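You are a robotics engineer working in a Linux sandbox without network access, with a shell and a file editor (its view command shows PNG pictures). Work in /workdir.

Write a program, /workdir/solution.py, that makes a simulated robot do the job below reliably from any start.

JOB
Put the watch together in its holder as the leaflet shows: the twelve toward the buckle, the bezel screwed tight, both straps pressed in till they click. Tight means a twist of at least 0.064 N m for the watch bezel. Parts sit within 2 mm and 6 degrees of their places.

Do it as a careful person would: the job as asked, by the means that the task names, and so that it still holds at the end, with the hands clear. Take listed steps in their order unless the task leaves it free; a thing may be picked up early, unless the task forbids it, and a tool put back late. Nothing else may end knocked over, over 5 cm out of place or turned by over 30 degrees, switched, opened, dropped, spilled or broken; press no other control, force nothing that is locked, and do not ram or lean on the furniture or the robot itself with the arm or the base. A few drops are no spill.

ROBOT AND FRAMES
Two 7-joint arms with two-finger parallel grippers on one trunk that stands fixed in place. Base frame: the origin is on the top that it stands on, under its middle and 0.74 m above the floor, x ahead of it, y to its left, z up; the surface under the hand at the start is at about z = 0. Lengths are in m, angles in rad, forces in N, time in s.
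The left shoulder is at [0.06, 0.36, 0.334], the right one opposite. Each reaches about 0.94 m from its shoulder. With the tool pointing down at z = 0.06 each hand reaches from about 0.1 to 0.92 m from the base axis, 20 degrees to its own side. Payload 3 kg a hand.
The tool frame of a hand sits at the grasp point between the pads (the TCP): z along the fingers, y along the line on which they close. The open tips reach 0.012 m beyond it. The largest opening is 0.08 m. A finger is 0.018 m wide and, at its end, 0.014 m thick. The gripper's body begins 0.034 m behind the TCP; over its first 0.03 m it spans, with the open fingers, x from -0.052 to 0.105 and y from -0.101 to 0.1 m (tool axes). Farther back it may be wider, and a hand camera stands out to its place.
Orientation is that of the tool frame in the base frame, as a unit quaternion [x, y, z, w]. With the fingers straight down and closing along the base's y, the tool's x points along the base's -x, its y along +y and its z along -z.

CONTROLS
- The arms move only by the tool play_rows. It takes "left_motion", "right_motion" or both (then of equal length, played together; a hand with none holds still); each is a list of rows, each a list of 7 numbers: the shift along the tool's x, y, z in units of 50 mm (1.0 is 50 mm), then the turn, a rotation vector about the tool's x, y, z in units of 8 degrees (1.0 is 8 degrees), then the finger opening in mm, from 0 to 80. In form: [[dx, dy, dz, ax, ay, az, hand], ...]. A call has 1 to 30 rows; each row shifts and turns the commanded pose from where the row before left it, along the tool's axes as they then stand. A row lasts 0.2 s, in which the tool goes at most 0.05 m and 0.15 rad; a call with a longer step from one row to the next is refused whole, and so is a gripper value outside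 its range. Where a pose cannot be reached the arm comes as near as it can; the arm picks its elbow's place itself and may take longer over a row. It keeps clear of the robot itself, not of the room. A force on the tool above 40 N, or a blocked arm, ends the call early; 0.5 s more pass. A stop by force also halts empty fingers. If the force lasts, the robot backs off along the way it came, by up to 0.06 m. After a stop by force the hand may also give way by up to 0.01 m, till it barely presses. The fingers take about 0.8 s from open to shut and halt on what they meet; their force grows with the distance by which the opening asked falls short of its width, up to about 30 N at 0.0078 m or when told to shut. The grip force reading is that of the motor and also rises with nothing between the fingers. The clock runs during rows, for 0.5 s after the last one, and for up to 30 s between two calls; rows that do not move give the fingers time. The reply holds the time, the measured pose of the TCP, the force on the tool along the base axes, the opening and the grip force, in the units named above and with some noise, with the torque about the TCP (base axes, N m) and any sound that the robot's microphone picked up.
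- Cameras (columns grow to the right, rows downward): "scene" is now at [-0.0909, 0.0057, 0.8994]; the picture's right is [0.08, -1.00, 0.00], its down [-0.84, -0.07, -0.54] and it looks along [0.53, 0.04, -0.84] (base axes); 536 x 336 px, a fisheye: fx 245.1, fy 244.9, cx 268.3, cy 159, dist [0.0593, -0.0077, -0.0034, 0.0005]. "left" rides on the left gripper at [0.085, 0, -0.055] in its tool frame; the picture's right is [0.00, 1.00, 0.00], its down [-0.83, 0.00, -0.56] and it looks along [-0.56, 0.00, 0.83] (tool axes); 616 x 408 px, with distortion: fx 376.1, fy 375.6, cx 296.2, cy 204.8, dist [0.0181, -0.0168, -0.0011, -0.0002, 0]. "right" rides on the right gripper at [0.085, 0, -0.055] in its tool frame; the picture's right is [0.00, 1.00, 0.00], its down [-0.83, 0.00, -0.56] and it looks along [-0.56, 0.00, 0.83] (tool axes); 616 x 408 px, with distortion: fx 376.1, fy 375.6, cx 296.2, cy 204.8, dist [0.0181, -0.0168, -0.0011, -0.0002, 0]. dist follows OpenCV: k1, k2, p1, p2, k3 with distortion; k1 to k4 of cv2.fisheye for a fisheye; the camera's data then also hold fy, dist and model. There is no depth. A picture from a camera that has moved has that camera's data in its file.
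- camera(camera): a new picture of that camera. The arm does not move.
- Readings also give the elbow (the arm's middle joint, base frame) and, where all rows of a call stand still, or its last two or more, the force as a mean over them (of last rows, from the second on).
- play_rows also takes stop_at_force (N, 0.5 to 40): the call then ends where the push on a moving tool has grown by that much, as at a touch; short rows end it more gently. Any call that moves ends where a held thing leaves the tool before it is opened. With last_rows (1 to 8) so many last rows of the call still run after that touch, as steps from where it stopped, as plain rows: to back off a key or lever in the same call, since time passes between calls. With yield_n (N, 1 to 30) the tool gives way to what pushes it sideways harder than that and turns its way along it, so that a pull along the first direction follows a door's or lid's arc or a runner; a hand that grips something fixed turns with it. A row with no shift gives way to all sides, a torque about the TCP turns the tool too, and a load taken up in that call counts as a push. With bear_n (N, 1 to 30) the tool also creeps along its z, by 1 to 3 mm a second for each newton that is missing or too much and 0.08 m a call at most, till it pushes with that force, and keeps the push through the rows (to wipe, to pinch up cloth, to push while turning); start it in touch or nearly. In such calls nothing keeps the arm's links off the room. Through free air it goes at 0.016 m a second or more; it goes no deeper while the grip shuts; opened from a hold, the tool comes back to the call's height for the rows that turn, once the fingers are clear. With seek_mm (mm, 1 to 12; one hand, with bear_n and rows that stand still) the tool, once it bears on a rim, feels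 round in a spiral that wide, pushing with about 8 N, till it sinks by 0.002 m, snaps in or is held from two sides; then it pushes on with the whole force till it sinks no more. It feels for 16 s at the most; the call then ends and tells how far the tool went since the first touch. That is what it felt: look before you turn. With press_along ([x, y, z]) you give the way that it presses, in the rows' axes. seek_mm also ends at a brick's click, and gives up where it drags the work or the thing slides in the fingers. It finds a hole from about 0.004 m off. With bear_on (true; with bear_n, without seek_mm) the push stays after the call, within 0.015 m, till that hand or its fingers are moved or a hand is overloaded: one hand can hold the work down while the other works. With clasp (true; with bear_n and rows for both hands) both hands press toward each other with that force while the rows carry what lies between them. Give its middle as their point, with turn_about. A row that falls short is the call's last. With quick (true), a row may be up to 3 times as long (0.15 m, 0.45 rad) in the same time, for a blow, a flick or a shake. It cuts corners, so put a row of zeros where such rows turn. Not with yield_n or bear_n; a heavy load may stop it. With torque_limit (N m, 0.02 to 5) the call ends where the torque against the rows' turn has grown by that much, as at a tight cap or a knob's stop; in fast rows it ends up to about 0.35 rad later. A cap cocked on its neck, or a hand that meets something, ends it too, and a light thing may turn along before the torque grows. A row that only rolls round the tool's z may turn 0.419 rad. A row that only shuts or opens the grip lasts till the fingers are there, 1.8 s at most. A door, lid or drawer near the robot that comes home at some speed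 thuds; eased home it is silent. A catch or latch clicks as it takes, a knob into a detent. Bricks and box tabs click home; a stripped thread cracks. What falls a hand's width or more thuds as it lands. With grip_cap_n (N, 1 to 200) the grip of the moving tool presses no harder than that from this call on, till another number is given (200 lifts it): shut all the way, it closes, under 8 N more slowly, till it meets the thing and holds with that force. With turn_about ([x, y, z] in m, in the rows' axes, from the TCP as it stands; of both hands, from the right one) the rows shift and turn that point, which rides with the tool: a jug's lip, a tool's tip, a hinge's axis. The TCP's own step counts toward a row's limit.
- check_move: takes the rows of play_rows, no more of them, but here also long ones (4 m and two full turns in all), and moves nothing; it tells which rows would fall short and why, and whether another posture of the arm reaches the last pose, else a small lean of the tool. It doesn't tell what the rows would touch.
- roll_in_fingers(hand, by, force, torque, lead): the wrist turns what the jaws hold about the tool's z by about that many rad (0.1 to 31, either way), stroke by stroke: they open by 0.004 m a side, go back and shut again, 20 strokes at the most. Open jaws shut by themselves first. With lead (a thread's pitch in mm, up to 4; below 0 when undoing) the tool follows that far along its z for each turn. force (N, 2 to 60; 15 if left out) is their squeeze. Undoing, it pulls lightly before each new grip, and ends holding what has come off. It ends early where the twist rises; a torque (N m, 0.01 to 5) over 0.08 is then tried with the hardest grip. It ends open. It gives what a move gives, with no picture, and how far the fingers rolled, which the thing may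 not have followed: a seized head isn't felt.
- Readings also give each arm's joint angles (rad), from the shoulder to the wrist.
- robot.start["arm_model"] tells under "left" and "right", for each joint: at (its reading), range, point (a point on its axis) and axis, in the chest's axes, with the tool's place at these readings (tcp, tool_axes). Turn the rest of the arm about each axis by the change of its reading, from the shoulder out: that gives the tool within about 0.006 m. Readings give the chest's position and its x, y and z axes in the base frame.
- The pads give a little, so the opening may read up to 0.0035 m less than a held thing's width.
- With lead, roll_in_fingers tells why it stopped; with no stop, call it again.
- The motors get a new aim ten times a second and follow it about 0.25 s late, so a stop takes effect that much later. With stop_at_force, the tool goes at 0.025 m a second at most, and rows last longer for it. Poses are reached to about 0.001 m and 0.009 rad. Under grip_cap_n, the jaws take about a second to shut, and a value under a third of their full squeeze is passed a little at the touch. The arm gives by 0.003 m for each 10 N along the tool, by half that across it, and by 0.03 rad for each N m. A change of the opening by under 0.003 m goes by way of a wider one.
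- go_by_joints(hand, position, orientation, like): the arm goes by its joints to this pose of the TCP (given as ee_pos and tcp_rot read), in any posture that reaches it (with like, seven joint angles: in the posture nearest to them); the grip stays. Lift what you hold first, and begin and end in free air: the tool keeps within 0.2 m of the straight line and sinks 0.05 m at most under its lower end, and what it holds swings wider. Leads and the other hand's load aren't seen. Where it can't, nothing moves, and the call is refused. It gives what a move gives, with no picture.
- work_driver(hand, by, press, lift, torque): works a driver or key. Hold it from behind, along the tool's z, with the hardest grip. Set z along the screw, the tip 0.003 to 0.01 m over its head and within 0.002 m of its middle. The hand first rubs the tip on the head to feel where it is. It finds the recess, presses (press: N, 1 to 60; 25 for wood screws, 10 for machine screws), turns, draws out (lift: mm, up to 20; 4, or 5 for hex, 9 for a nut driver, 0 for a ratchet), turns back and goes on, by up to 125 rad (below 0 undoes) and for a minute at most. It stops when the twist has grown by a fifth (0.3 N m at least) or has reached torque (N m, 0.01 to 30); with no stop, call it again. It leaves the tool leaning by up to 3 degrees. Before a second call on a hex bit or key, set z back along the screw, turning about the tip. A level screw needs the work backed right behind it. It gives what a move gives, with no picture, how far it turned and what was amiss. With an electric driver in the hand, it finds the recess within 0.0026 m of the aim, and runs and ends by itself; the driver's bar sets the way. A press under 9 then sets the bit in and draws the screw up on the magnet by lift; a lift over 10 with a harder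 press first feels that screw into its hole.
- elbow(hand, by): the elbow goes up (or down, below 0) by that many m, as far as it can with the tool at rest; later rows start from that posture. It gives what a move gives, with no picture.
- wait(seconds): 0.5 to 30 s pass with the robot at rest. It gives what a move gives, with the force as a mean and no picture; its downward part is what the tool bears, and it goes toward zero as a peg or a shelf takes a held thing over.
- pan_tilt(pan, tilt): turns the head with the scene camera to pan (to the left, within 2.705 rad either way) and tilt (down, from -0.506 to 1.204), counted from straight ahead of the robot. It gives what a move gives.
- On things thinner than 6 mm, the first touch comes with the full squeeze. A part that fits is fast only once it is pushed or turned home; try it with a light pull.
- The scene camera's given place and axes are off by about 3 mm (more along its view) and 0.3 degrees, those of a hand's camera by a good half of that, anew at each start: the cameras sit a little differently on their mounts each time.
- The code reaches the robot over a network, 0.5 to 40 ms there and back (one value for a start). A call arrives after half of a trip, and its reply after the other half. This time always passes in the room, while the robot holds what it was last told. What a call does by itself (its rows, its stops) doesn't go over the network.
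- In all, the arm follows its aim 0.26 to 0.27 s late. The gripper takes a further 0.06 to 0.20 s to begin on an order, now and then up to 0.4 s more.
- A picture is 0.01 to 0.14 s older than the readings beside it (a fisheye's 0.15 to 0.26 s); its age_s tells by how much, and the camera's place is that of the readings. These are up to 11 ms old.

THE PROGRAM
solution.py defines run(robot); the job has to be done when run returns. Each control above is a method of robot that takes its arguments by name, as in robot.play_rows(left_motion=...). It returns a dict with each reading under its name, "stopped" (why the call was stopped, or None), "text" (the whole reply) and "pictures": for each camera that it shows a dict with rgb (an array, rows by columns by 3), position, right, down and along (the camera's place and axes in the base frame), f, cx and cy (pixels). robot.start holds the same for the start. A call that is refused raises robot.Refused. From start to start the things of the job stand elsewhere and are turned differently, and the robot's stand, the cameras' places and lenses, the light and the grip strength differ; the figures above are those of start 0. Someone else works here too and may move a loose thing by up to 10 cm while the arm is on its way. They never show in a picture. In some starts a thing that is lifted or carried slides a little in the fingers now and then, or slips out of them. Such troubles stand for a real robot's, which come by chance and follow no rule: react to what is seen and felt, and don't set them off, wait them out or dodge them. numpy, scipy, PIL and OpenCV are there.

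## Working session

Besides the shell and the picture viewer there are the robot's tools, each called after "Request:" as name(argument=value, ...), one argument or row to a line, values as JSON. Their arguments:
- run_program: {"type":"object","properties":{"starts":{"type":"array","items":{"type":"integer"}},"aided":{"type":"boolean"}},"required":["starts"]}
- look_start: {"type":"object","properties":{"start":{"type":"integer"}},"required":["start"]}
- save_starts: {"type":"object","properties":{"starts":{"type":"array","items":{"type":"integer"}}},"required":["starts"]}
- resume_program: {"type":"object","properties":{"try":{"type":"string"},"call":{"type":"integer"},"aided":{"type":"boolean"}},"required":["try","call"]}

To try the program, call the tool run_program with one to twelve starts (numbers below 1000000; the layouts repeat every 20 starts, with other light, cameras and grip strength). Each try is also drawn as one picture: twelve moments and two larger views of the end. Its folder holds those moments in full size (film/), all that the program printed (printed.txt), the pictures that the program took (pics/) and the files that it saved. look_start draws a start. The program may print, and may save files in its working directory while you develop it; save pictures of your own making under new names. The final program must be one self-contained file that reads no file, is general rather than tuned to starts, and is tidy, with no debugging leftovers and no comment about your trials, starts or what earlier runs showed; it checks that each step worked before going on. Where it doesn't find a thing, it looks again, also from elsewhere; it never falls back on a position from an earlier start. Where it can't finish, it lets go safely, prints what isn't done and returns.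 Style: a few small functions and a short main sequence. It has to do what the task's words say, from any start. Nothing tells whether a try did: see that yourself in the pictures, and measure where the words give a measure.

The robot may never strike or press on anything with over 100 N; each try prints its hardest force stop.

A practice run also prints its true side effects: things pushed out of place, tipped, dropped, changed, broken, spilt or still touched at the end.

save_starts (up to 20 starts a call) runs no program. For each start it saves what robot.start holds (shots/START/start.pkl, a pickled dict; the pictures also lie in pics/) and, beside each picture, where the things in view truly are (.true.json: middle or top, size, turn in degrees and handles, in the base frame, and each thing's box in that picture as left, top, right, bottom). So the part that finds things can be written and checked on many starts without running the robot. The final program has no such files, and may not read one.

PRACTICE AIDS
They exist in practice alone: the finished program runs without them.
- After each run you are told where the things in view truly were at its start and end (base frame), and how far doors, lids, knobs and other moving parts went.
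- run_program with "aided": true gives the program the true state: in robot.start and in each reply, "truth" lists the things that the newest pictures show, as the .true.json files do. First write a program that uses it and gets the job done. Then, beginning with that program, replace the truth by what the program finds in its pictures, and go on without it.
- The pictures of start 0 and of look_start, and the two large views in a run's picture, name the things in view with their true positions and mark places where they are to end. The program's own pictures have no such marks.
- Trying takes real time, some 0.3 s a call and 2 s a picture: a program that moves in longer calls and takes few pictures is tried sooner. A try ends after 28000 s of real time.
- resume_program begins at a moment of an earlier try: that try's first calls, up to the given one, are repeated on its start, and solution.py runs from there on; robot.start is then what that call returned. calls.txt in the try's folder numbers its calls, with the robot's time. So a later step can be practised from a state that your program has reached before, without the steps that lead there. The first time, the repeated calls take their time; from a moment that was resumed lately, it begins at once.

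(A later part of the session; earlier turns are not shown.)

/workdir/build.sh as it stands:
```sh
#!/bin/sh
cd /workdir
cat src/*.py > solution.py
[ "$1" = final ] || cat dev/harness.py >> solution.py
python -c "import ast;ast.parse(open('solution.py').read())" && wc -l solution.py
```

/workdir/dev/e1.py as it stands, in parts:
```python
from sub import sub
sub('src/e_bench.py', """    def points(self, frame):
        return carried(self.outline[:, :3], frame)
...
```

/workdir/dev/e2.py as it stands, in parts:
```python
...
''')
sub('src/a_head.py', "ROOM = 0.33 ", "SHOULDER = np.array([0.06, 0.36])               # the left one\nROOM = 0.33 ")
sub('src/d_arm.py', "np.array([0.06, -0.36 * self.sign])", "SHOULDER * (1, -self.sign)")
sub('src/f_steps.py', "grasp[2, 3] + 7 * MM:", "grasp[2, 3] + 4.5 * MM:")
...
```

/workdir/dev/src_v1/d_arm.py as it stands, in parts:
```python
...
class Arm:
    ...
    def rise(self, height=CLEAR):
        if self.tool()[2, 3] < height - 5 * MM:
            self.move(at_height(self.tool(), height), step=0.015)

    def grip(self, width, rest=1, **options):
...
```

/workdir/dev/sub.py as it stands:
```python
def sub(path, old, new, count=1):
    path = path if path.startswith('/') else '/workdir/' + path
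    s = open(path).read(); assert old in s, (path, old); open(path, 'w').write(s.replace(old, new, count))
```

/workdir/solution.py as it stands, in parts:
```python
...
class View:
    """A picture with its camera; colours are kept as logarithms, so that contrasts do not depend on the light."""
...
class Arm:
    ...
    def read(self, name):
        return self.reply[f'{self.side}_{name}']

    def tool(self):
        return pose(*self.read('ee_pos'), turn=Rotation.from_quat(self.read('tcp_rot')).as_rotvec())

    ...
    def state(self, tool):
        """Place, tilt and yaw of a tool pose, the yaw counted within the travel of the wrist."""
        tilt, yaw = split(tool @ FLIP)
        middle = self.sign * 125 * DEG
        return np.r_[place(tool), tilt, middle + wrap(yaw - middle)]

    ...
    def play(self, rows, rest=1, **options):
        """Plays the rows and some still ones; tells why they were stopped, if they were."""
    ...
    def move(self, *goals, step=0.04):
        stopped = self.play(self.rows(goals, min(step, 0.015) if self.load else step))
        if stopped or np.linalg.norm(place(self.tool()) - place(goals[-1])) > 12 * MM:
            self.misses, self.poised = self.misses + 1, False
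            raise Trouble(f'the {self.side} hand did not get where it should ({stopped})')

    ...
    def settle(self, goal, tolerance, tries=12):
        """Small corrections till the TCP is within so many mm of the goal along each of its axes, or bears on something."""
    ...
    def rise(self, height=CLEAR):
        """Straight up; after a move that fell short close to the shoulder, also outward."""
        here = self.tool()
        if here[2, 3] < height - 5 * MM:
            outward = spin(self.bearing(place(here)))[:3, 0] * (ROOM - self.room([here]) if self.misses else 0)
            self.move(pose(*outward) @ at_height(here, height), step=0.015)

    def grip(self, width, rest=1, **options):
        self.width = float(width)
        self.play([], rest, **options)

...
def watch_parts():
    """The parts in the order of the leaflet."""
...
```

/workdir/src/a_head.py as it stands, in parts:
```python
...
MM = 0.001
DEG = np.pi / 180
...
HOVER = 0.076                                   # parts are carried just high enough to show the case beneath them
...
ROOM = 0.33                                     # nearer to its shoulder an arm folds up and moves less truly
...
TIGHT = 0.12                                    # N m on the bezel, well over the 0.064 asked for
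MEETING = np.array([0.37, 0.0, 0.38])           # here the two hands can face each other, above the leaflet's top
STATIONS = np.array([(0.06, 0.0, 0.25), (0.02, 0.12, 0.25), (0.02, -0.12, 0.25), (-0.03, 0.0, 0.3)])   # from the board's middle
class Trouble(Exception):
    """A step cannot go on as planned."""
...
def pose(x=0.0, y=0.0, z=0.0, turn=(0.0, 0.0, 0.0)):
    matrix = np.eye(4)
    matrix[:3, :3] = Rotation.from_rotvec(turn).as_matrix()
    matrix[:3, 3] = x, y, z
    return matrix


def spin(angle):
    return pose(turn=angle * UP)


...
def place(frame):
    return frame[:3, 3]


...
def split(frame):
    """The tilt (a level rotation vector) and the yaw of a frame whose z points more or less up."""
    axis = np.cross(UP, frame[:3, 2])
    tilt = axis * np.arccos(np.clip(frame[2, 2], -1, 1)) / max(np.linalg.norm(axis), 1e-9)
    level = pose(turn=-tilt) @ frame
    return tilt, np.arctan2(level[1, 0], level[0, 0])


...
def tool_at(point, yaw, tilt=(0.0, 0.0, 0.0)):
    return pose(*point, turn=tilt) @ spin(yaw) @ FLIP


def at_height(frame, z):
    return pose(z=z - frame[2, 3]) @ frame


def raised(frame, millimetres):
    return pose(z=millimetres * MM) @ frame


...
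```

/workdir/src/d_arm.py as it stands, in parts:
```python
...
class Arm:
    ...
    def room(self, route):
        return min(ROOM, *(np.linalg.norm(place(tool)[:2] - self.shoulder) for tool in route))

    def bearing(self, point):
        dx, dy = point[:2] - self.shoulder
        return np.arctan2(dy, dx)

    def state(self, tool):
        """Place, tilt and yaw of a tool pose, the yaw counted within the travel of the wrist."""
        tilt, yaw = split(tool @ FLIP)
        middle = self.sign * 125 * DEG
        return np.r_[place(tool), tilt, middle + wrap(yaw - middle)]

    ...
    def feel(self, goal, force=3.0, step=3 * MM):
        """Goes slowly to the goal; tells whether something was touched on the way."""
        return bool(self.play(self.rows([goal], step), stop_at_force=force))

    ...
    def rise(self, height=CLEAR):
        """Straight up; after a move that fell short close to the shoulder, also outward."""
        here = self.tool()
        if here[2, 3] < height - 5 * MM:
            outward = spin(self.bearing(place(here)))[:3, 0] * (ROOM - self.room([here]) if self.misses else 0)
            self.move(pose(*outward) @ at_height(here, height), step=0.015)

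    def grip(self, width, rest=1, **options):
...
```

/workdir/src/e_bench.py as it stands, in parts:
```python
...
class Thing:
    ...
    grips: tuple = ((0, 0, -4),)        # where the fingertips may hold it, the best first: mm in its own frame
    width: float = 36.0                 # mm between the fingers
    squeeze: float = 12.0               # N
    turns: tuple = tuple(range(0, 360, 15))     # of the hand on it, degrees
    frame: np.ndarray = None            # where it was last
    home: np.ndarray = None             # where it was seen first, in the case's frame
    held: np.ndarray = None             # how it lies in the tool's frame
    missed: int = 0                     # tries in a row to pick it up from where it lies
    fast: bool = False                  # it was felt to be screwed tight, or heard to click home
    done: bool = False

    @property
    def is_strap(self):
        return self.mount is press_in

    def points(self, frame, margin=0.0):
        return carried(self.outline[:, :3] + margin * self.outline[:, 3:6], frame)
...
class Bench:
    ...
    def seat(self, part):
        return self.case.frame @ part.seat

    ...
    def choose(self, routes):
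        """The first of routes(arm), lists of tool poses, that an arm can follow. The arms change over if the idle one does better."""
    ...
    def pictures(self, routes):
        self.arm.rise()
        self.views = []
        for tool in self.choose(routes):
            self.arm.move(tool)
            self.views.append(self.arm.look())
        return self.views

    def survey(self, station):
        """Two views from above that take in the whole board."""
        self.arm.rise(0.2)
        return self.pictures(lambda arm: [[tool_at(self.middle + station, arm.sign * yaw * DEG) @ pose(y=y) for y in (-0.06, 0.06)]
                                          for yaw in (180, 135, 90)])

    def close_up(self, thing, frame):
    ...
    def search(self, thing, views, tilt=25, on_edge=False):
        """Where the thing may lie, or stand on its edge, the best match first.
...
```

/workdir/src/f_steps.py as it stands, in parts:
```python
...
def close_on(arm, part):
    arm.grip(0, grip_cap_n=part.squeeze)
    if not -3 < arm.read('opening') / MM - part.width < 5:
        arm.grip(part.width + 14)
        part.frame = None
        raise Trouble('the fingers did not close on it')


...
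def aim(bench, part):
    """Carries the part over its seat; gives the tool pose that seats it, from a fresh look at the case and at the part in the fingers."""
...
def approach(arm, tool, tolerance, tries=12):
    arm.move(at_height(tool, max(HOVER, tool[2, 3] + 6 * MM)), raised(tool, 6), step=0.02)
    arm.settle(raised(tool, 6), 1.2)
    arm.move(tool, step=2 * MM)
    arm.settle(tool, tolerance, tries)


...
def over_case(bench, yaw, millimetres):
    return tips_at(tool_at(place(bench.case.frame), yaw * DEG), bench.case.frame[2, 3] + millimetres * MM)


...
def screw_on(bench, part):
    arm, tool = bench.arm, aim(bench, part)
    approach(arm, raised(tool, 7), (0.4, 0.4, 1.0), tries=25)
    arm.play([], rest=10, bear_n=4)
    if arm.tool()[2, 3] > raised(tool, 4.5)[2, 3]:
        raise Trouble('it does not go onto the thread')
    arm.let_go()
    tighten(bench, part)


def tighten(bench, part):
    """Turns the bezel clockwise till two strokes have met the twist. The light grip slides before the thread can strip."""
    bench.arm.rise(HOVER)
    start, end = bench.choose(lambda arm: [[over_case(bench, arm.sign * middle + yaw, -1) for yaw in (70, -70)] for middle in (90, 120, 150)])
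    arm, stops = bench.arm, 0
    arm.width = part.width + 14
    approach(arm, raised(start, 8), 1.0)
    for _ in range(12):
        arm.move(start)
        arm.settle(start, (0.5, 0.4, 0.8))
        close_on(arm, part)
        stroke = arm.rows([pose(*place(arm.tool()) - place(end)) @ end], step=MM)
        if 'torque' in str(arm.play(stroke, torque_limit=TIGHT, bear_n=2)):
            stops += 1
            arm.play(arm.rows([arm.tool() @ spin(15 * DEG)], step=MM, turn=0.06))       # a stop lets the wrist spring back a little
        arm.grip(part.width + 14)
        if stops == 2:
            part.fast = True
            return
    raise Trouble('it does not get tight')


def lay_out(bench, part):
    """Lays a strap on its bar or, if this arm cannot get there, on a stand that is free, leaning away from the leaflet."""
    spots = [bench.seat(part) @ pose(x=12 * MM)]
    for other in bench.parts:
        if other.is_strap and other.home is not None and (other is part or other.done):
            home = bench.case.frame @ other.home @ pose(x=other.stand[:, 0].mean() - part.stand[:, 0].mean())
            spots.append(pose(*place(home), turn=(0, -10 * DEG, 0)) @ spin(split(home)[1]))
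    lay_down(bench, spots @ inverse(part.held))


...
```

Request:
resume_program(
  try="065_start222",
  call=157,
  aided=true,
)

```text
start 222: the program ran to its end; ended at 191 s after 8 calls; force stops 0; side effects: wa bezel is still touched; picture: runs/068_start222/film.png
truly, at the start (base frame, m): watch movement middle [0.303, 0.1, 0.026], turned -115.0 degrees; watch bezel middle [0.243, -0.168, 0.027], turned -90.0 degrees; buckle strap middle [0.367, -0.113, 0.024], turned -90.0 degrees; long watch strap middle [0.367, 0.111, 0.023], turned -90.0 degrees; watch leaflet middle [0.54, 0.043, 0.133], turned -91.0 degrees; purple display cloth middle [0.487, -0.548, 0.034]; cloth basket middle [0.423, -0.5, 0.04], turned -90.0 degrees; pink polishing cloth middle [0.341, -0.484, 0.04]
truly, at the end (base frame, m): watch movement middle [0.238, 0.001, 0.039], turned -86.0 degrees; dial rim middle [0.238, 0.0, 0.043], turned -86.0 degrees; watch glass middle [0.238, 0.0, 0.045], turned -88.0 degrees; watch bezel middle [0.238, 0.0, 0.047], turned -91.0 degrees; buckle strap middle [0.367, -0.113, 0.024], turned -90.0 degrees; open watch case middle [0.236, 0.0, 0.04], turned -90.0 degrees; watch board middle [0.288, 0.0, 0.018], turned -90.0 degrees; watch leaflet middle [0.54, 0.043, 0.133], turned -91.0 degrees
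False [0.1 2.1 3.9] [238, 1, 44, -89, 0] [236, 1, 35, -91, 0] [238, 0, 40, -89, 0] | lifted [236, 0, 35, -91, 0] [238, 0, 40, -89, 0]
False [-0.4 -0.1  3.6] [237, 0, 44, -92, 0] [236, 0, 35, -90, 0] [237, -1, 40, -88, 0] | lifted [236, 0, 35, -90, 0] [238, 0, 40, -88, 0]
False [-0.1 -0.3  6.3] [238, -1, 46, -92, 0] [236, 0, 35, -90, 0] [238, 0, 40, -88, 0] | lifted [236, 0, 35, -90, 0] [238, 0, 40, -88, 0]
False [ 0.3 -0.7  2.5] [238, -1, 42, -92, 1] [236, -1, 35, -90, 1] [238, -1, 41, -88, 1] | lifted [236, 0, 40, -90, 0] [238, 0, 45, -88, 0]
```

```bash
cd /workdir/dev; python - <<'E'
from sub import sub
s=open('/workdir/src/f_steps.py').read()
a=s.index('def tighten('); b=s.index('def lay_out(')
new='''def stroke(arm, part, start, end):
    """Grips the bezel, turns it from the one pose toward the other and lets go; tells whether the twist ended the turn."""
    arm.move(start)
    arm.settle(start, (0.5, 0.4, 0.8))
    close_on(arm, part)
    rows = arm.rows([pose(*place(arm.tool()) - place(end)) @ end], step=MM)
    tight = 'torque' in str(arm.play(rows, torque_limit=TIGHT, bear_n=2))
    part.turned += arm.state(start)[6] - arm.state(arm.tool())[6]
    if tight and part.turned > THREAD_LENGTH:
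        arm.play(arm.rows([arm.tool() @ spin(15 * DEG)], step=MM, turn=0.06))       # a stop lets the wrist spring back a little
    arm.grip(part.width + 14)
    return tight


def tighten(bench, part):
    """Turns the bezel clockwise till two strokes have met the twist. The light grip slides before the thread can strip.

    If it seizes early, it pinches the glass on the edge of the mouth: it is backed off, so that the glass can drop in."""
    bench.arm.rise(HOVER)
    start, end = bench.choose(lambda arm: [[over_case(bench, arm.sign * middle + yaw, -1) for yaw in (70, -70)] for middle in (90, 120, 150)])
    arm, stops = bench.arm, 0
    arm.width = part.width + 14
    approach(arm, raised(start, 8), 1.0)
    for _ in range(12):
        stops += stroke(arm, part, start, end)
        if stops == 2:
            part.fast = True
            return
        if stops and part.turned < THREAD_LENGTH:
            for _ in range(int(part.turned / (140 * DEG))):
                stroke(arm, part, end, start)
            raise Trouble('it seized before the end of its thread')
    raise Trouble('it does not get tight')


'''
open('/workdir/src/f_steps.py','w').write(s[:a]+new+s[b:])
sub('src/e_bench.py','''    fast: bool = False  ''','''    turned: float = 0.0                 # rad that it has been screwed in
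    fast: bool = False  ''')
sub('src/a_head.py','''MEETING =''','''THREAD_LENGTH = 640 * DEG                       # the bezel comes home after about two turns, and not before this
MEETING =''')
E
cd ..; cat > dev/exp_back.py <<'E'

# ======== experiment: back off and tighten again from a resumed moment
def run(robot):
    Arm.calibrate = lambda self, view: None
    View.__init__ = lambda self, picture: None
    robot.start.setdefault('pictures', {}).setdefault('left', None)
    arm = Arm(robot, 'left', lambda s: None); arm.width = 61.0
    def T(name):
        t = next((t for t in arm.reply.get('truth') or [] if t['name'] == name), None)
        return t and np.r_[np.array(t['centre']) * 1000, t['yaw'], t['tilt']].round().astype(int).tolist()
    part = watch_parts()[4]; part.turned = 461 * DEG
    start, end = (tool_at((0.2379, -0.0002, 0.0517), (yaw - 90) * DEG) for yaw in (70, -70))
    print(T('watch glass'), T('watch bezel'))
    for rep in range(3):
        for _ in range(3): print('back', stroke(arm, part, end, start), round(part.turned / DEG), T('watch glass'), T('watch bezel'))
        for _ in range(7):
            t = stroke(arm, part, start, end); print('on', t, round(part.turned / DEG), T('watch glass'), T('watch bezel'))
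            if t: break
        if part.turned > THREAD_LENGTH: break
E
./build.sh final; cat dev/exp_back.py >> solution.py; sed -n '226,229p' runs/062_start222/calls.txt
```

```text
1147 solution.py
226 318.9 s play_rows
227 320.7 s play_rows
228 321.6 s play_rows
229 322.7 s play_rows
```

Request:
resume_program(
  try="062_start222",
  call=228,
  aided=true,
)

```text
start 222: the program ran to its end; ended at 670 s after 181 calls; force stops 0; side effects: none; picture: runs/069_start222/film.png
truly, at the start (base frame, m): watch movement middle [0.303, 0.1, 0.026], turned -115.0 degrees; watch bezel middle [0.243, -0.168, 0.027], turned -90.0 degrees; buckle strap middle [0.367, -0.113, 0.024], turned -90.0 degrees; long watch strap middle [0.367, 0.111, 0.023], turned -90.0 degrees; watch leaflet middle [0.54, 0.043, 0.133], turned -91.0 degrees; purple display cloth middle [0.487, -0.548, 0.034]; cloth basket middle [0.423, -0.5, 0.04], turned -90.0 degrees; pink polishing cloth middle [0.341, -0.484, 0.04]
truly, at the end (base frame, m): buckle strap middle [0.367, -0.113, 0.024], turned -90.0 degrees; watch board middle [0.288, 0.0, 0.018], turned -90.0 degrees; watch leaflet middle [0.54, 0.043, 0.133], turned -91.0 degrees
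None [238, 1, 40, -91, 0]
back False 321 None [238, -1, 40, 49, 0]
back False 181 None [238, 0, 41, -170, 0]
back False 41 None [238, 0, 41, -30, 0]
on False 181 None [238, -1, 41, -170, 0]
on False 321 None [238, -1, 40, 50, 0]
on False 461 None [238, 0, 40, -83, 0]
on True 475 None [238, -1, 40, -90, 0]
back False 335 None [238, 0, 40, 50, 0]
back False 195 None [238, 1, 41, -170, 0]
back False 55 None [238, -1, 41, -31, 0]
on False 195 None [238, -1, 41, -171, 0]
on False 335 None [238, 0, 40, 50, 0]
on False 475 None [238, -1, 40, -88, 0]
on True 480 None [238, -1, 40, -87, 0]
back False 341 None [238, 0, 40, 52, 0]
back False 200 None [238, -1, 41, -167, 0]
back False 60 None [238, -1, 41, -29, 0]
on False 200 None [238, 0, 41, -169, 0]
on False 340 None [238, -1, 40, 52, 0]
on False 480 None [238, 0, 40, -81, 0]
on True 493 None [238, -1, 40, -89, 0]
```

```bash
cd /workdir/dev; python - <<'E'
from sub import sub
sub('src/f_steps.py','''    arm, tool = bench.arm, aim(bench, part)
    approach(arm, raised(tool, 7), (0.4, 0.4, 1.0), tries=25)
    arm.play([], rest=10, bear_n=4)
    if arm.tool()[2, 3] > raised(tool, 4.5)[2, 3]:
        raise Trouble('it does not go onto the thread')
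''','''    """Lets the bezel go as soon as it is round the case's neck: pressed onto the thread, it may jolt the glass out of its seat."""
    arm, tool = bench.arm, aim(bench, part)
    approach(arm, raised(tool, 7), (0.4, 0.4, 1.0), tries=25)
    neck = raised(tool, 4.5)[2, 3]
    for _ in range(4):
        if arm.tool()[2, 3] < neck or arm.feel(at_height(arm.tool(), neck - 0.8 * MM), force=2, step=0.6 * MM):
            break
    if arm.tool()[2, 3] > neck:
        raise Trouble('it does not go onto the thread')
''')
E
cd ..; for r in 065_start222 065_start216 064_start201; do grep -v "CHECK\|settle\|truth\|TEXT\|fit " runs/$r/log.txt | cut -c1-260 | grep -m1 -B14 -A3 "was blocked" | grep -v search; echo; done; grep -l "was blocked" runs/*/log.txt
```

```text
[255  321s] > survey
[261  333s] > survey
[263  341s]     play_rows stopped in row 18 (left hand): the arm was blocked (forearm on something outside) HEARD None [ 309.6  165.5  249.1] [0.6, -0.4, -1.8] [0.0, -0.03, 0.02] 0.047 [ 1.3 -0.8 -0.7  2.9 -0.6  1.  -2. ]
[266  346s] > come
[268  352s]     left [ 0.9 -0.3 -0.   2.3  0.   1.1 -0.7]

[282  374s] > survey
[288  385s] > survey
[290  392s]     play_rows stopped in row 17 (left hand): the arm was blocked (forearm on something outside) HEARD None [ 313.1  147.5  248.9] [0.3, 0.4, -1.5] [-0.01, -0.01, 0.01] 0.0466 [ 1.5 -0.8 -0.8  2.8 -0.7  1.  -1.9]
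[293  397s] > come
[295  404s]     left [ 0.9 -0.3  0.   2.3 -0.   1.1 -0.7]

[271  354s] > survey
[277  366s] > survey
[279  374s]     play_rows stopped in row 18 (left hand): the arm was blocked (forearm on something outside) HEARD None [ 311.6  172.7  249.6] [0.3, 0.4, -1.0] [-0.01, 0.03, 0.01] 0.0462 [ 1.3 -0.8 -0.7  2.9 -0.6  1.  -2.1]
[282  380s] > come
[284  386s]     left [ 0.9 -0.3  0.   2.3  0.   1.1 -0.7]

runs/034_start4/log.txt
runs/049_start60/log.txt
runs/050_start60/log.txt
runs/050_start64/log.txt
runs/064_start201/log.txt
runs/065_start216/log.txt
runs/065_start222/log.txt
```

View /workdir/runs/065_start216/film.png

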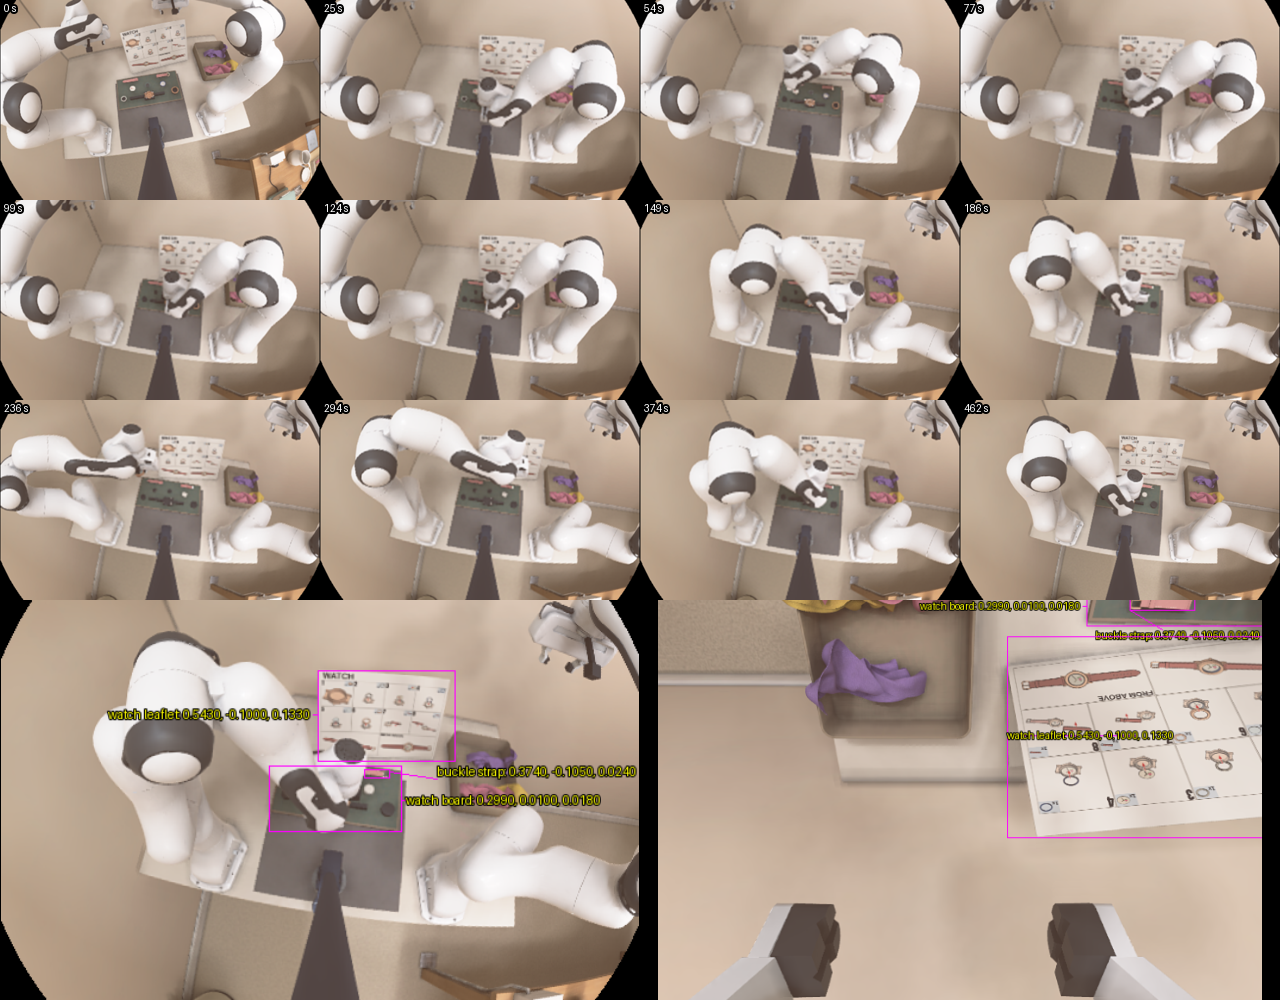

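```bash
cd /workdir/dev; python - <<'E'
from sub import sub
sub('src/d_arm.py','''        here = self.tool()
        if here[2, 3] < height - 5 * MM:
            outward = spin(self.bearing(place(here)))[:3, 0] * (ROOM - self.room([here]) if self.misses else 0)
            self.move(pose(*outward) @ at_height(here, height), step=0.015)
''','''        if self.tool()[2, 3] < height - 5 * MM:
            self.move(at_height(self.unfolded(self.tool()) if self.misses else self.tool(), height), step=0.015)
''')
sub('src/d_arm.py','''    def state(self, tool):''','''    def unfolded(self, tool):
        """The pose moved outward, if it is too near the shoulder."""
        return pose(*spin(self.bearing(place(tool)))[:3, 0] * (ROOM - self.room([tool]))) @ tool

    def state(self, tool):''')
sub('src/e_bench.py','''        """Two views from above that take in the whole board."""
        self.arm.rise(0.2)
        return self.pictures(lambda arm: [[tool_at(self.middle + station, arm.sign * yaw * DEG) @ pose(y=y) for y in (-0.06, 0.06)]
                                          for yaw in (180, 135, 90)])
''','''        """Two views from above that take in the whole board. An arm that cannot leave this to the other keeps its elbow in."""
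        def routes(arm):
            centres = [tool_at(self.middle + station, arm.sign * yaw * DEG) for yaw in (180, 135, 90)]
            pairs = [[centre @ pose(y=side) for side in (-0.06, 0.06)] for centre in centres]
            return [[arm.unfolded(tool) if arm.load else tool for tool in pair] for pair in pairs]
        self.arm.rise(0.2)
        return self.pictures(routes)
''')
E
cd ..; ./build.sh
```

```text
1233 solution.py
```

Request:
run_program(
  starts=[222,223,224,225,226,227,229,230,231,232,235,239],
  aided=true,
)

```text
start 222: the program ran to its end; ended at 536 s after 433 calls; force stops 0; side effects: none; picture: runs/070_start222/film.png
truly, at the start (base frame, m): watch movement middle [0.303, 0.1, 0.026], turned -115.0 degrees; watch bezel middle [0.243, -0.168, 0.027], turned -90.0 degrees; buckle strap middle [0.367, -0.113, 0.024], turned -90.0 degrees; long watch strap middle [0.367, 0.111, 0.023], turned -90.0 degrees; watch leaflet middle [0.54, 0.043, 0.133], turned -91.0 degrees; purple display cloth middle [0.487, -0.548, 0.034]; cloth basket middle [0.423, -0.5, 0.04], turned -90.0 degrees; pink polishing cloth middle [0.341, -0.484, 0.04]
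truly, at the end (base frame, m): watch movement middle [0.238, 0.001, 0.034], turned -87.0 degrees; dial rim middle [0.238, 0.001, 0.038], turned -91.0 degrees; watch glass middle [0.238, 0.001, 0.04], turned -91.0 degrees; watch bezel middle [0.238, 0.001, 0.04], turned -92.0 degrees; buckle strap middle [0.237, -0.069, 0.034], turned -91.0 degrees; long watch strap middle [0.239, 0.079, 0.033], turned -90.0 degrees
The watch is together.
calls 433 robot s 536 real s 822

start 223: the program ran to its end; ended at 431 s after 336 calls; force stops 0; side effects: none; picture: runs/070_start223/film.png
truly, at the start (base frame, m): watch movement middle [0.253, 0.2, 0.026], turned -115.0 degrees; watch bezel middle [0.193, -0.068, 0.027], turned -90.0 degrees; buckle strap middle [0.317, -0.013, 0.024], turned -90.0 degrees; long watch strap middle [0.317, 0.211, 0.023], turned -90.0 degrees; watch leaflet middle [0.473, 0.01, 0.133], turned -87.0 degrees; watch board middle [0.238, 0.1, 0.018], turned -90.0 degrees
truly, at the end (base frame, m): watch movement middle [0.188, 0.101, 0.034], turned -89.0 degrees; watch bezel middle [0.188, 0.101, 0.04], turned -90.0 degrees; buckle strap middle [0.187, 0.031, 0.034], turned -91.0 degrees; long watch strap middle [0.188, 0.179, 0.033], turned -90.0 degrees
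The watch is together.
calls 336 robot s 431 real s 691

start 224: the program ran to its end; ended at 476 s after 395 calls; force stops 0; side effects: none; picture: runs/070_start224/film.png
truly, at the start (base frame, m): watch movement middle [0.203, 0.15, 0.026], turned -115.0 degrees; watch bezel middle [0.143, -0.118, 0.027], turned -90.0 degrees; buckle strap middle [0.267, -0.063, 0.024], turned -90.0 degrees; long watch strap middle [0.267, 0.161, 0.023], turned -90.0 degrees; watch leaflet middle [0.436, 0.111, 0.133], turned -83.0 degrees; watch board middle [0.188, 0.05, 0.018], turned -90.0 degrees; open watch case middle [0.136, 0.05, 0.035], turned -90.0 degrees
truly, at the end (base frame, m): watch movement middle [0.138, 0.049, 0.034], turned -91.0 degrees; dial rim middle [0.137, 0.049, 0.038], turned -89.0 degrees; watch glass middle [0.138, 0.05, 0.04], turned -91.0 degrees; watch bezel middle [0.138, 0.05, 0.04], turned -91.0 degrees; buckle strap middle [0.137, -0.02, 0.034], turned -90.0 degrees; long watch strap middle [0.139, 0.128, 0.033], turned -91.0 degrees
The watch is together.
calls 395 robot s 476 real s 794

start 225: the program ran to its end; ended at 426 s after 345 calls; force stops 0; side effects: none; picture: runs/070_start225/film.png
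truly, at the start (base frame, m): watch movement middle [0.203, 0.15, 0.026], turned -115.0 degrees; watch bezel middle [0.143, -0.118, 0.027], turned -90.0 degrees; buckle strap middle [0.267, -0.063, 0.024], turned -90.0 degrees; long watch strap middle [0.267, 0.161, 0.023], turned -90.0 degrees; watch leaflet middle [0.451, 0.04, 0.133], turned -99.0 degrees; watch board middle [0.188, 0.05, 0.018], turned -90.0 degrees; open watch case middle [0.136, 0.05, 0.035], turned -90.0 degrees
truly, at the end (base frame, m): watch movement middle [0.138, 0.051, 0.034], turned -92.0 degrees; dial rim middle [0.138, 0.051, 0.038], turned -90.0 degrees; watch glass middle [0.138, 0.051, 0.04], turned -86.0 degrees; watch bezel middle [0.138, 0.051, 0.04], turned -90.0 degrees; buckle strap middle [0.137, -0.019, 0.034], turned -91.0 degrees; long watch strap middle [0.139, 0.129, 0.033], turned -91.0 degrees
The watch is together.
calls 345 robot s 426 real s 689

start 226: the program ran to its end; ended at 444 s after 359 calls; force stops 0; side effects: none; picture: runs/070_start226/film.png
truly, at the start (base frame, m): watch movement middle [0.253, 0.15, 0.026], turned -115.0 degrees; watch bezel middle [0.193, -0.118, 0.027], turned -90.0 degrees; buckle strap middle [0.317, -0.063, 0.024], turned -90.0 degrees; long watch strap middle [0.317, 0.161, 0.023], turned -90.0 degrees; watch leaflet middle [0.524, 0.062, 0.133], turned -89.0 degrees
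truly, at the end (base frame, m): watch movement middle [0.188, 0.05, 0.034], turned -89.0 degrees; dial rim middle [0.189, 0.05, 0.038], turned -90.0 degrees; watch glass middle [0.188, 0.05, 0.04], turned -90.0 degrees; watch bezel middle [0.188, 0.05, 0.04], turned -91.0 degrees; buckle strap middle [0.187, -0.02, 0.034], turned -91.0 degrees; long watch strap middle [0.189, 0.128, 0.033], turned -91.0 degrees
The watch is together.
calls 359 robot s 444 real s 726

start 227: the program ran to its end; ended at 451 s after 368 calls; force stops 0; side effects: none; picture: runs/070_start227/film.png
truly, at the start (base frame, m): watch movement middle [0.303, 0.1, 0.026], turned -115.0 degrees; watch bezel middle [0.243, -0.168, 0.027], turned -90.0 degrees; buckle strap middle [0.367, -0.113, 0.024], turned -90.0 degrees; long watch strap middle [0.367, 0.111, 0.023], turned -90.0 degrees; watch leaflet middle [0.553, 0.072, 0.133], turned -87.0 degrees; watch board middle [0.288, 0.0, 0.018], turned -90.0 degrees; open watch case middle [0.236, 0.0, 0.035], turned -90.0 degrees; pink polishing cloth middle [0.341, -0.484, 0.04]; cloth basket middle [0.423, -0.5, 0.04], turned -90.0 degrees
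truly, at the end (base frame, m): watch movement middle [0.238, -0.001, 0.034], turned -89.0 degrees; dial rim middle [0.237, -0.001, 0.038], turned -90.0 degrees; watch glass middle [0.238, -0.001, 0.04], turned -89.0 degrees; watch bezel middle [0.238, -0.001, 0.04], turned -85.0 degrees; buckle strap middle [0.237, -0.071, 0.034], turned -91.0 degrees; long watch strap middle [0.239, 0.077, 0.033], turned -91.0 degrees
long strap: it slipped out of the fingers
The watch is together.
calls 368 robot s 451 real s 744

start 229: the program ran to its end; ended at 409 s after 331 calls; force stops 0; side effects: none; picture: runs/070_start229/film.png
truly, at the start (base frame, m): watch movement middle [0.303, 0.15, 0.026], turned -115.0 degrees; watch bezel middle [0.243, -0.118, 0.027], turned -90.0 degrees; buckle strap middle [0.367, -0.063, 0.024], turned -90.0 degrees; long watch strap middle [0.367, 0.161, 0.023], turned -90.0 degrees; watch leaflet middle [0.583, 0.055, 0.133], turned -90.0 degrees; cloth basket middle [0.423, -0.45, 0.04], turned -90.0 degrees; purple display cloth middle [0.487, -0.498, 0.034]
truly, at the end (base frame, m): watch movement middle [0.238, 0.05, 0.034], turned -91.0 degrees; dial rim middle [0.238, 0.05, 0.038], turned -91.0 degrees; watch glass middle [0.238, 0.051, 0.04], turned -95.0 degrees; watch bezel middle [0.238, 0.051, 0.04], turned -91.0 degrees; buckle strap middle [0.237, -0.019, 0.034], turned -90.0 degrees; long watch strap middle [0.239, 0.129, 0.033], turned -90.0 degrees
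The watch is together.
calls 331 robot s 409 real s 678

start 230: the program ran to its end; ended at 448 s after 376 calls; force stops 0; side effects: none; picture: runs/070_start230/film.png
truly, at the start (base frame, m): watch movement middle [0.303, 0.25, 0.026], turned -115.0 degrees; watch bezel middle [0.243, -0.018, 0.027], turned -90.0 degrees; buckle strap middle [0.367, 0.037, 0.024], turned -90.0 degrees; long watch strap middle [0.367, 0.261, 0.023], turned -90.0 degrees; watch leaflet middle [0.558, 0.08, 0.133], turned -83.0 degrees; watch board middle [0.288, 0.15, 0.018], turned -90.0 degrees; open watch case middle [0.236, 0.15, 0.035], turned -90.0 degrees
truly, at the end (base frame, m): watch bezel middle [0.238, 0.149, 0.04], turned -91.0 degrees; buckle strap middle [0.237, 0.079, 0.034], turned -91.0 degrees; long watch strap middle [0.239, 0.227, 0.033], turned -90.0 degrees
The watch is together.
calls 376 robot s 448 real s 747

start 231: the program ran to its end; ended at 416 s after 350 calls; force stops 0; side effects: none; picture: runs/070_start231/film.png
truly, at the start (base frame, m): watch movement middle [0.303, 0.2, 0.026], turned -115.0 degrees; watch bezel middle [0.243, -0.068, 0.027], turned -90.0 degrees; buckle strap middle [0.367, -0.013, 0.024], turned -90.0 degrees; long watch strap middle [0.367, 0.211, 0.023], turned -90.0 degrees; watch leaflet middle [0.569, 0.206, 0.133], turned -94.0 degrees; watch board middle [0.288, 0.1, 0.018], turned -90.0 degrees; open watch case middle [0.236, 0.1, 0.035], turned -90.0 degrees
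truly, at the end (base frame, m): watch bezel middle [0.238, 0.1, 0.04], turned -91.0 degrees; buckle strap middle [0.237, 0.03, 0.034], turned -91.0 degrees; long watch strap middle [0.239, 0.178, 0.033], turned -90.0 degrees
The watch is together.
calls 350 robot s 416 real s 663

start 232: the program ran to its end; ended at 415 s after 337 calls; force stops 0; side effects: none; picture: runs/070_start232/film.png
truly, at the start (base frame, m): watch movement middle [0.303, 0.1, 0.026], turned -115.0 degrees; watch bezel middle [0.243, -0.168, 0.027], turned -90.0 degrees; buckle strap middle [0.367, -0.113, 0.024], turned -90.0 degrees; long watch strap middle [0.367, 0.111, 0.023], turned -90.0 degrees; watch leaflet middle [0.545, -0.051, 0.133], turned -97.0 degrees; purple display cloth middle [0.487, -0.548, 0.034]; cloth basket middle [0.423, -0.5, 0.04], turned -90.0 degrees
truly, at the end (base frame, m): watch movement middle [0.238, 0.0, 0.034], turned -90.0 degrees; dial rim middle [0.238, 0.0, 0.038], turned -91.0 degrees; watch glass middle [0.238, 0.0, 0.04], turned -90.0 degrees; watch bezel middle [0.238, 0.0, 0.04], turned -91.0 degrees; buckle strap middle [0.238, -0.07, 0.034], turned -90.0 degrees; long watch strap middle [0.239, 0.078, 0.033], turned -91.0 degrees
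The watch is together.
calls 337 robot s 415 real s 659

start 235: the program ran to its end; ended at 440 s after 369 calls; force stops 0; side effects: none; picture: runs/070_start235/film.png
truly, at the start (base frame, m): movement spacer ring middle [0.243, 0.315, 0.025], turned -90.0 degrees; watch movement middle [0.303, 0.25, 0.026], turned -115.0 degrees; watch glass middle [0.313, 0.15, 0.024], turned -90.0 degrees; watch bezel middle [0.243, -0.018, 0.027], turned -90.0 degrees; buckle strap middle [0.367, 0.037, 0.024], turned -90.0 degrees; long watch strap middle [0.367, 0.261, 0.023], turned -90.0 degrees; watch leaflet middle [0.556, 0.201, 0.133], turned -84.0 degrees; open watch case middle [0.236, 0.15, 0.035], turned -90.0 degrees; watch board middle [0.288, 0.15, 0.018], turned -90.0 degrees
truly, at the end (base frame, m): movement spacer ring middle [0.239, 0.15, 0.034], turned -90.0 degrees; watch movement middle [0.238, 0.15, 0.034], turned -90.0 degrees; watch glass middle [0.238, 0.15, 0.04], turned -90.0 degrees; watch bezel middle [0.238, 0.15, 0.04], turned -91.0 degrees; buckle strap middle [0.238, 0.08, 0.034], turned -90.0 degrees; long watch strap middle [0.239, 0.228, 0.033], turned -91.0 degrees
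The watch is together.
calls 369 robot s 440 real s 767

start 239: the program ran to its end; ended at 456 s after 370 calls; force stops 0; side effects: none; picture: runs/070_start239/film.png
truly, at the start (base frame, m): watch movement middle [0.253, 0.1, 0.026], turned -115.0 degrees; watch bezel middle [0.193, -0.168, 0.027], turned -90.0 degrees; buckle strap middle [0.317, -0.113, 0.024], turned -90.0 degrees; long watch strap middle [0.317, 0.111, 0.023], turned -90.0 degrees; watch leaflet middle [0.501, -0.047, 0.133], turned -98.0 degrees; watch board middle [0.238, 0.0, 0.018], turned -90.0 degrees
truly, at the end (base frame, m): watch movement middle [0.188, 0.001, 0.034], turned -89.0 degrees; dial rim middle [0.188, 0.001, 0.038], turned -89.0 degrees; watch glass middle [0.188, 0.001, 0.04], turned -89.0 degrees; watch bezel middle [0.188, 0.0, 0.04], turned -89.0 degrees; buckle strap middle [0.188, -0.07, 0.034], turned -91.0 degrees; long watch strap middle [0.187, 0.078, 0.033], turned -89.0 degrees
The watch is together.
calls 370 robot s 456 real s 747
```

```bash
cd /workdir; cat > dev/t70.py <<'E'
import re,glob,sys,numpy as np
for f in sorted(glob.glob(f'runs/{sys.argv[1]}*/log.txt')):
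    L=open(f).read().split('\n')
    idx=[i for i,l in enumerate(L) if '> screw_on' in l]
    if not idx: continue
    i0=idx[-1]
    i1=next((i for i in range(i0,len(L)) if '> pick_up buckle' in L[i] or 'last seen' in L[i]),len(L))
    it=next((i for i in range(i0,len(L)) if '> tighten' in L[i]),i1)
    def vec(l): return np.array(re.search(r'\[([-\d. ]+)\]\s*$',l)[1].split(),float)
    g=[(l[:11],vec(l)) for l in L[i0:i1] if 'truth watch glass' in l]
    m=[int(vec(l)[3]) for l in L[:i1] if 'truth watch movement' in l and vec(l)[2]<36]
    b=[vec(l) for l in L[i0:i1] if 'truth watch bezel' in l]
    yaws=[v[3] for v in b if v[2]<44]
    tot=sum(((a-c+30)%360-30) for a,c in zip(yaws,yaws[1:]))
    land=[vec(l)[[2,4]].astype(int).tolist() for l in L[i0:it] if 'truth watch bezel' in l][-3:]
    odd=[(t,v.tolist()) for t,v in g if v[2]>=42 or v[4]>1]
    tq=[re.search(r'\] \[[^\]]*, ([-\d.]+)\] 0\.0',l)[1] for l in L[it:i1] if 'play_rows  HEARD None' in l]
    print(f[5:-8],'turned',tot,'land',land,'odd',odd[:2],'torque',tq,'mov yaw',m)
E
python dev/t70.py 070; python dev/t70.py 062 | sed 's/land.*torque/torque/'
```

```text
070_start222 turned 722.0 land [[47, 1], [47, 1], [42, 1]] odd [] torque ['0.05', '0.13'] mov yaw [-88, -86, -87]
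070_start223 turned 721.0 land [[47, 0], [44, 0], [42, 0]] odd [] torque ['0.05', '0.17'] mov yaw [-89]
070_start224 turned 721.0 land [[48, 0], [45, 0], [42, 0]] odd [] torque ['0.05', '0.25'] mov yaw [-91]
070_start225 turned 721.0 land [[54, 0], [47, 0], [43, 0]] odd [] torque ['0.16', '0.16'] mov yaw [-90, -92, -90, -92]
070_start226 turned 721.0 land [[48, 0], [44, 1], [42, 0]] odd [] torque ['-0.01', '0.05'] mov yaw [-89, -87, -89]
070_start227 turned 721.0 land [[52, 1], [47, 1], [42, 0]] odd [] torque ['0.02', '0.08'] mov yaw [-90, -88, -90, -87, -89]
070_start229 turned 721.0 land [[47, 0], [44, 0], [42, 0]] odd [('[153  173s]', [240.0, 49.0, 41.0, -92.0, 3.0])] torque ['-0.01', '0.26'] mov yaw [-115, -89, -91]
070_start230 turned 721.0 land [[48, 0], [44, 0], [42, 0]] odd [] torque ['0.05', '0.17'] mov yaw [-115, -90]
070_start231 turned 721.0 land [[47, 0], [44, 0], [42, 0]] odd [('[163  174s]', [235.0, 100.0, 41.0, -88.0, 5.0])] torque ['-0.01', '0.19'] mov yaw [-91, -93, -91, -94]
070_start232 turned 721.0 land [[55, 1], [48, 1], [43, 1]] odd [] torque ['0.1', '0.23'] mov yaw [-115, -90, -92, -89, -91]
070_start235 turned 721.0 land [[53, 0], [47, 0], [43, 0]] odd [] torque ['0.1', '0.05'] mov yaw [-90]
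070_start239 turned 722.0 land [[53, 1], [46, 1], [43, 0]] odd [] torque ['0.06', '0.22'] mov yaw [-115, -89, -91, -89, -91, -90, -88, -91]
062_start212 turned 722.0 torque ['0.1', '0.26'] mov yaw [-115, -91, -93]
062_start215 turned 722.0 torque ['0.05', '0.21'] mov yaw [-89]
062_start216 turned 721.0 torque ['0.17', '0.17'] mov yaw [-115, -88, -90, -88, -90]
062_start217 turned 721.0 torque ['0.19', '0.2'] mov yaw [-115, -91, -90, -90, -92, -89, -91]
062_start218 turned 721.0 torque ['0.04', '0.22'] mov yaw [-90, -88, -90]
062_start219 turned 721.0 torque ['0.02', '0.12'] mov yaw [-115, -90]
062_start220 turned 721.0 torque ['0.05', '0.2'] mov yaw [-91, -93]
062_start221 turned 721.0 torque ['0.05', '0.12'] mov yaw [-90, -92, -90, -92, -90, -92]
062_start222 turned 461.0 torque ['0.16', '0.13'] mov yaw [-91]
062_start228 turned 721.0 torque ['0.01', '0.11'] mov yaw [-91]
062_start233 turned 721.0 torque ['0.08', '0.22'] mov yaw [-115, -90, -88, -91]
062_start234 turned 721.0 torque ['0.14', '0.21'] mov yaw [-115, -89, -91, -89, -91, -89, -91]
```

```bash
cd /workdir; for r in 229 231 223; do echo == $r; awk '/> screw_on/{p=1} /> tighten/{p=0} p' runs/070_start$r/log.txt | grep -v CHECK | tail -8 | cut -c1-170; done; for r in 226 235 227; do echo == $r; grep -v "CHECK\|dial rim\|watch glass\|watch movement" runs/070_start$r/log.txt | awk '/torque grew/{p=1} /> looks_seated/{p=0} p' | cut -c1-220; done
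```

```text
== 229
[147  165s]     settle left 0 calls, err [-0.5 -0.2 -1.1] at [238.   48.6  65.6  -0.2   0.9 -90.2] 
[148  167s]         truth watch bezel [239.  50.  47. -90.   0.]
[152  170s]     settle left 4 calls, err [ 0.1  0.3 -0.9] at [238.5  49.2  59.4   0.2   1.  -90. ] 
[153  173s]         truth watch glass [240.  49.  41. -92.   3.]
[153  173s]         truth watch bezel [239.  50.  44. -90.   0.]
[153  173s]     feel left 1 calls, err [-0.   0.3  0.3] at [238.8  49.2  54.9   0.2   1.  -90. ] 
[154  174s]         truth watch bezel [238.  50.  42. -90.   0.]
[154  174s]     grip 59 0.0592 0.1 [-0.2, -0.3, -0.4] [0.02, 0.0, -0.02] left [ 0.8  0.2  0.2  2.8 -0.1  0.2 -0.4]
== 231
[161  170s]     settle right 0 calls, err [ 0.1 -1.  -0.7] at [ 238.9   99.7   65.5    0.3    0.    90.2] 
[162  172s]         truth watch bezel [238. 100.  47. -90.   0.]
[162  172s]     settle right 0 calls, err [ 0.1  0.3 -0.2] at [237.6  99.7  59.   -0.2   0.1  90.1] 
[163  174s]         truth watch glass [235. 100.  41. -88.   5.]
[163  174s]         truth watch bezel [237. 100.  44. -90.   0.]
[163  174s]     feel right 1 calls, err [-0.1  0.3  0.1] at [237.3  99.8  55.4  -0.2   0.1  90.1] 
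[164  175s]         truth watch bezel [238. 100.  42. -90.   0.]
[164  175s]     grip 59 0.0591 0.1 [-0.5, -0.2, 0.1] [0.01, 0.01, 0.02] right [ 1.2  0.4  0.   2.4 -0.   0.4 -0.4]
== 223
[155  182s]         truth watch bezel [188. 100.  53. -90.   1.]
[155  182s]     settle right 0 calls, err [ 0.4 -0.2  0.5] at [188.3  99.5  63.9  -0.2   0.6  89.8] 
[156  183s]         truth watch bezel [188. 100.  47. -90.   0.]
[156  183s]     settle right 0 calls, err [ 0.3  0.  -0.4] at [188.1  99.6  58.8  -0.2   0.2  89.8] 
[157  185s]         truth watch bezel [188. 100.  44. -90.   0.]
[157  185s]     feel right 1 calls, err [-0.1 -0.3 -0.2] at [188.4  99.7  55.3  -0.2   0.2  89.8] 
[158  186s]         truth watch bezel [188. 100.  42. -90.   0.]
[158  186s]     grip 59 0.0589 0.1 [-0.1, 1.0, -0.1] [0.01, -0.02, -0.05] right [ 1.2  0.4  0.1  2.5 -0.1  0.3 -0.2]
== 226
[188  256s]     play_rows stopped in row 4 (left hand): the torque grew by the amount asked HEARD None [ 187.9   50.4   52.5] [0.6, 0.1, 0.8] [0.03, 0.0, 0.01] 0.047 [ 0.9  0.2  0.2  2.9 -0.3  0.1  0.7]
[188  256s]         truth watch bezel [188.  50.  40. -89.   0.]
[189  258s]     play_rows  HEARD None [ 187.8   50.6   52.5] [0.3, 0.2, 0.9] [0.01, 0.01, -0.01] 0.0465 [ 0.8  0.2  0.3  2.9 -0.4  0.1  0.5]
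[189  258s]         truth watch bezel [188.  50.  40. -92.   0.]
[190  260s]     grip 61 0.0607 0.1 [-0.4, 0.5, -0.2] [-0.02, 0.04, -0.02] left [ 0.8  0.2  0.3  2.9 -0.4  0.1  0.5]
[202  272s]     settle left 11 calls, err [-0.4  0.4  0.4] at [188.5  50.   51.8  -0.   -0.1 -20.1] 
[203  274s]     grip 0 0.0471 9.9 [0.3, 0.6, 1.2] [0.0, 0.02, 0.04] left [ 1.   0.2  0.1  2.9 -0.3  0.1  1. ]
[204  274s]     play_rows stopped in row 2 (left hand): the torque grew by the amount asked HEARD None [ 188.4   49.9   51.8] [0.9, 0.2, 0.9] [-0.03, 0.0, -0.02] 0.0471 [ 1.   0.2  0.1  2.9 -0.3  0.1  1. ]
[204  274s]         truth watch bezel [188.  50.  40. -87.   0.]
[205  277s]     play_rows  HEARD None [ 188.1   50.3   51.7] [-0.4, -0.2, 0.3] [0.02, -0.03, 0.05] 0.0464 [ 0.9  0.2  0.2  2.9 -0.3  0.1  0.8]
[205  277s]         truth watch bezel [188.  50.  40. -92.   0.]
[206  278s]     grip 61 0.0613 0.1 [0.4, 0.3, 0.8] [0.04, 0.01, 0.0] left [ 0.9  0.2  0.2  2.9 -0.3  0.1  0.8]
== 235
[212  274s]     play_rows stopped in row 6 (right hand): the torque grew by the amount asked HEARD None [ 238.2  150.    50.3] [2.0, -0.5, -0.3] [-0.03, -0.02, -0.04] 0.0465 [ 0.8  0.5  0.4  2.2 -0.5  0.5 -0.6]
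[212  274s]         truth watch bezel [238. 150.  40. -89.   0.]
[213  276s]     play_rows  HEARD None [ 238.2  149.8   50.1] [-0.2, 0.1, -0.4] [0.03, -0.03, 0.1] 0.0469 [ 0.8  0.5  0.4  2.2 -0.4  0.5 -0.4]
[213  276s]         truth watch bezel [238. 150.  40. -91.   0.]
[214  277s]     grip 61 0.0612 0.1 [-0.4, -0.3, 0.8] [-0.01, -0.02, -0.02] right [ 0.8  0.5  0.4  2.2 -0.4  0.5 -0.4]
[215  279s]     settle right 0 calls, err [ 0.3 -0.3 -0.7] at [238.5 149.8  52.8   0.2  -0.3 159.6] 
[216  281s]     grip 0 0.0473 9.7 [0.6, 0.3, 0.4] [-0.02, 0.03, 0.0] right [ 0.7  0.6  0.5  2.2 -0.6  0.5 -1.1]
[217  283s]     play_rows stopped in row 3 (right hand): the torque grew by the amount asked HEARD None [ 238.   150.5   51.4] [-0.6, 0.0, 0.8] [-0.01, 0.0, 0.02] 0.0464 [ 0.7  0.6  0.5  2.2 -0.5  0.5 -0.9]
[218  284s]     play_rows  HEARD None [ 237.9  150.5   51.3] [-0.1, 0.3, 0.3] [0.04, 0.04, 0.05] 0.0467 [ 0.8  0.5  0.4  2.2 -0.5  0.5 -0.7]
[219  285s]     grip 61 0.0608 0.0 [-0.1, -0.1, -0.2] [-0.03, 0.03, 0.03] right [ 0.8  0.5  0.4  2.2 -0.5  0.5 -0.7]
== 227
[230  295s]     play_rows stopped in row 6 (left hand): the torque grew by the amount asked HEARD None [ 238.5    0.    51. ] [0.0, -0.2, 1.0] [0.0, -0.01, 0.01] 0.0467 [ 0.8  0.3  0.2  2.7 -0.3  0.2  0.4]
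[230  295s]         truth watch bezel [238.   1.  40. -83.   0.]
[231  296s]     play_rows  HEARD None [ 238.3    0.2   51.1] [-0.1, -0.7, -0.5] [-0.02, 0.04, 0.02] 0.0468 [ 0.8  0.3  0.3  2.7 -0.3  0.2  0.2]
[231  296s]         truth watch bezel [238.   1.  40. -85.   0.]
[232  298s]     grip 61 0.0609 0.1 [-0.5, -0.4, -0.1] [0.01, 0.0, 0.0] left [ 0.8  0.3  0.3  2.7 -0.3  0.2  0.2]
[234  301s]     settle left 1 calls, err [-0.3  0.3  0.1] at [238.3   0.1  51.8  -0.1   0.1 -20.4] 
[235  303s]     grip 0 0.0472 9.9 [0.4, 0.1, 0.6] [0.0, 0.0, -0.03] left [ 1.   0.3  0.1  2.7 -0.1  0.2  0.9]
[236  304s]     play_rows stopped in row 3 (left hand): the torque grew by the amount asked HEARD None [ 238.     0.3   50.9] [0.4, -0.2, -0.4] [-0.03, 0.0, -0.04] 0.0468 [ 0.9  0.3  0.1  2.7 -0.2  0.2  0.7]
[236  304s]         truth watch bezel [238.   0.  40. -83.   0.]
[237  306s]     play_rows  HEARD None [238.3  -0.   51. ] [0.5, 0.6, 0.0] [0.04, 0.02, 0.08] 0.0468 [ 0.9  0.3  0.2  2.7 -0.2  0.2  0.5]
[237  306s]         truth watch bezel [238.   0.  40. -85.   0.]
[238  306s]     grip 61 0.0609 0.1 [0.3, -0.4, 0.3] [-0.03, 0.01, 0.01] left [ 0.9  0.3  0.2  2.7 -0.3  0.2  0.5]
```

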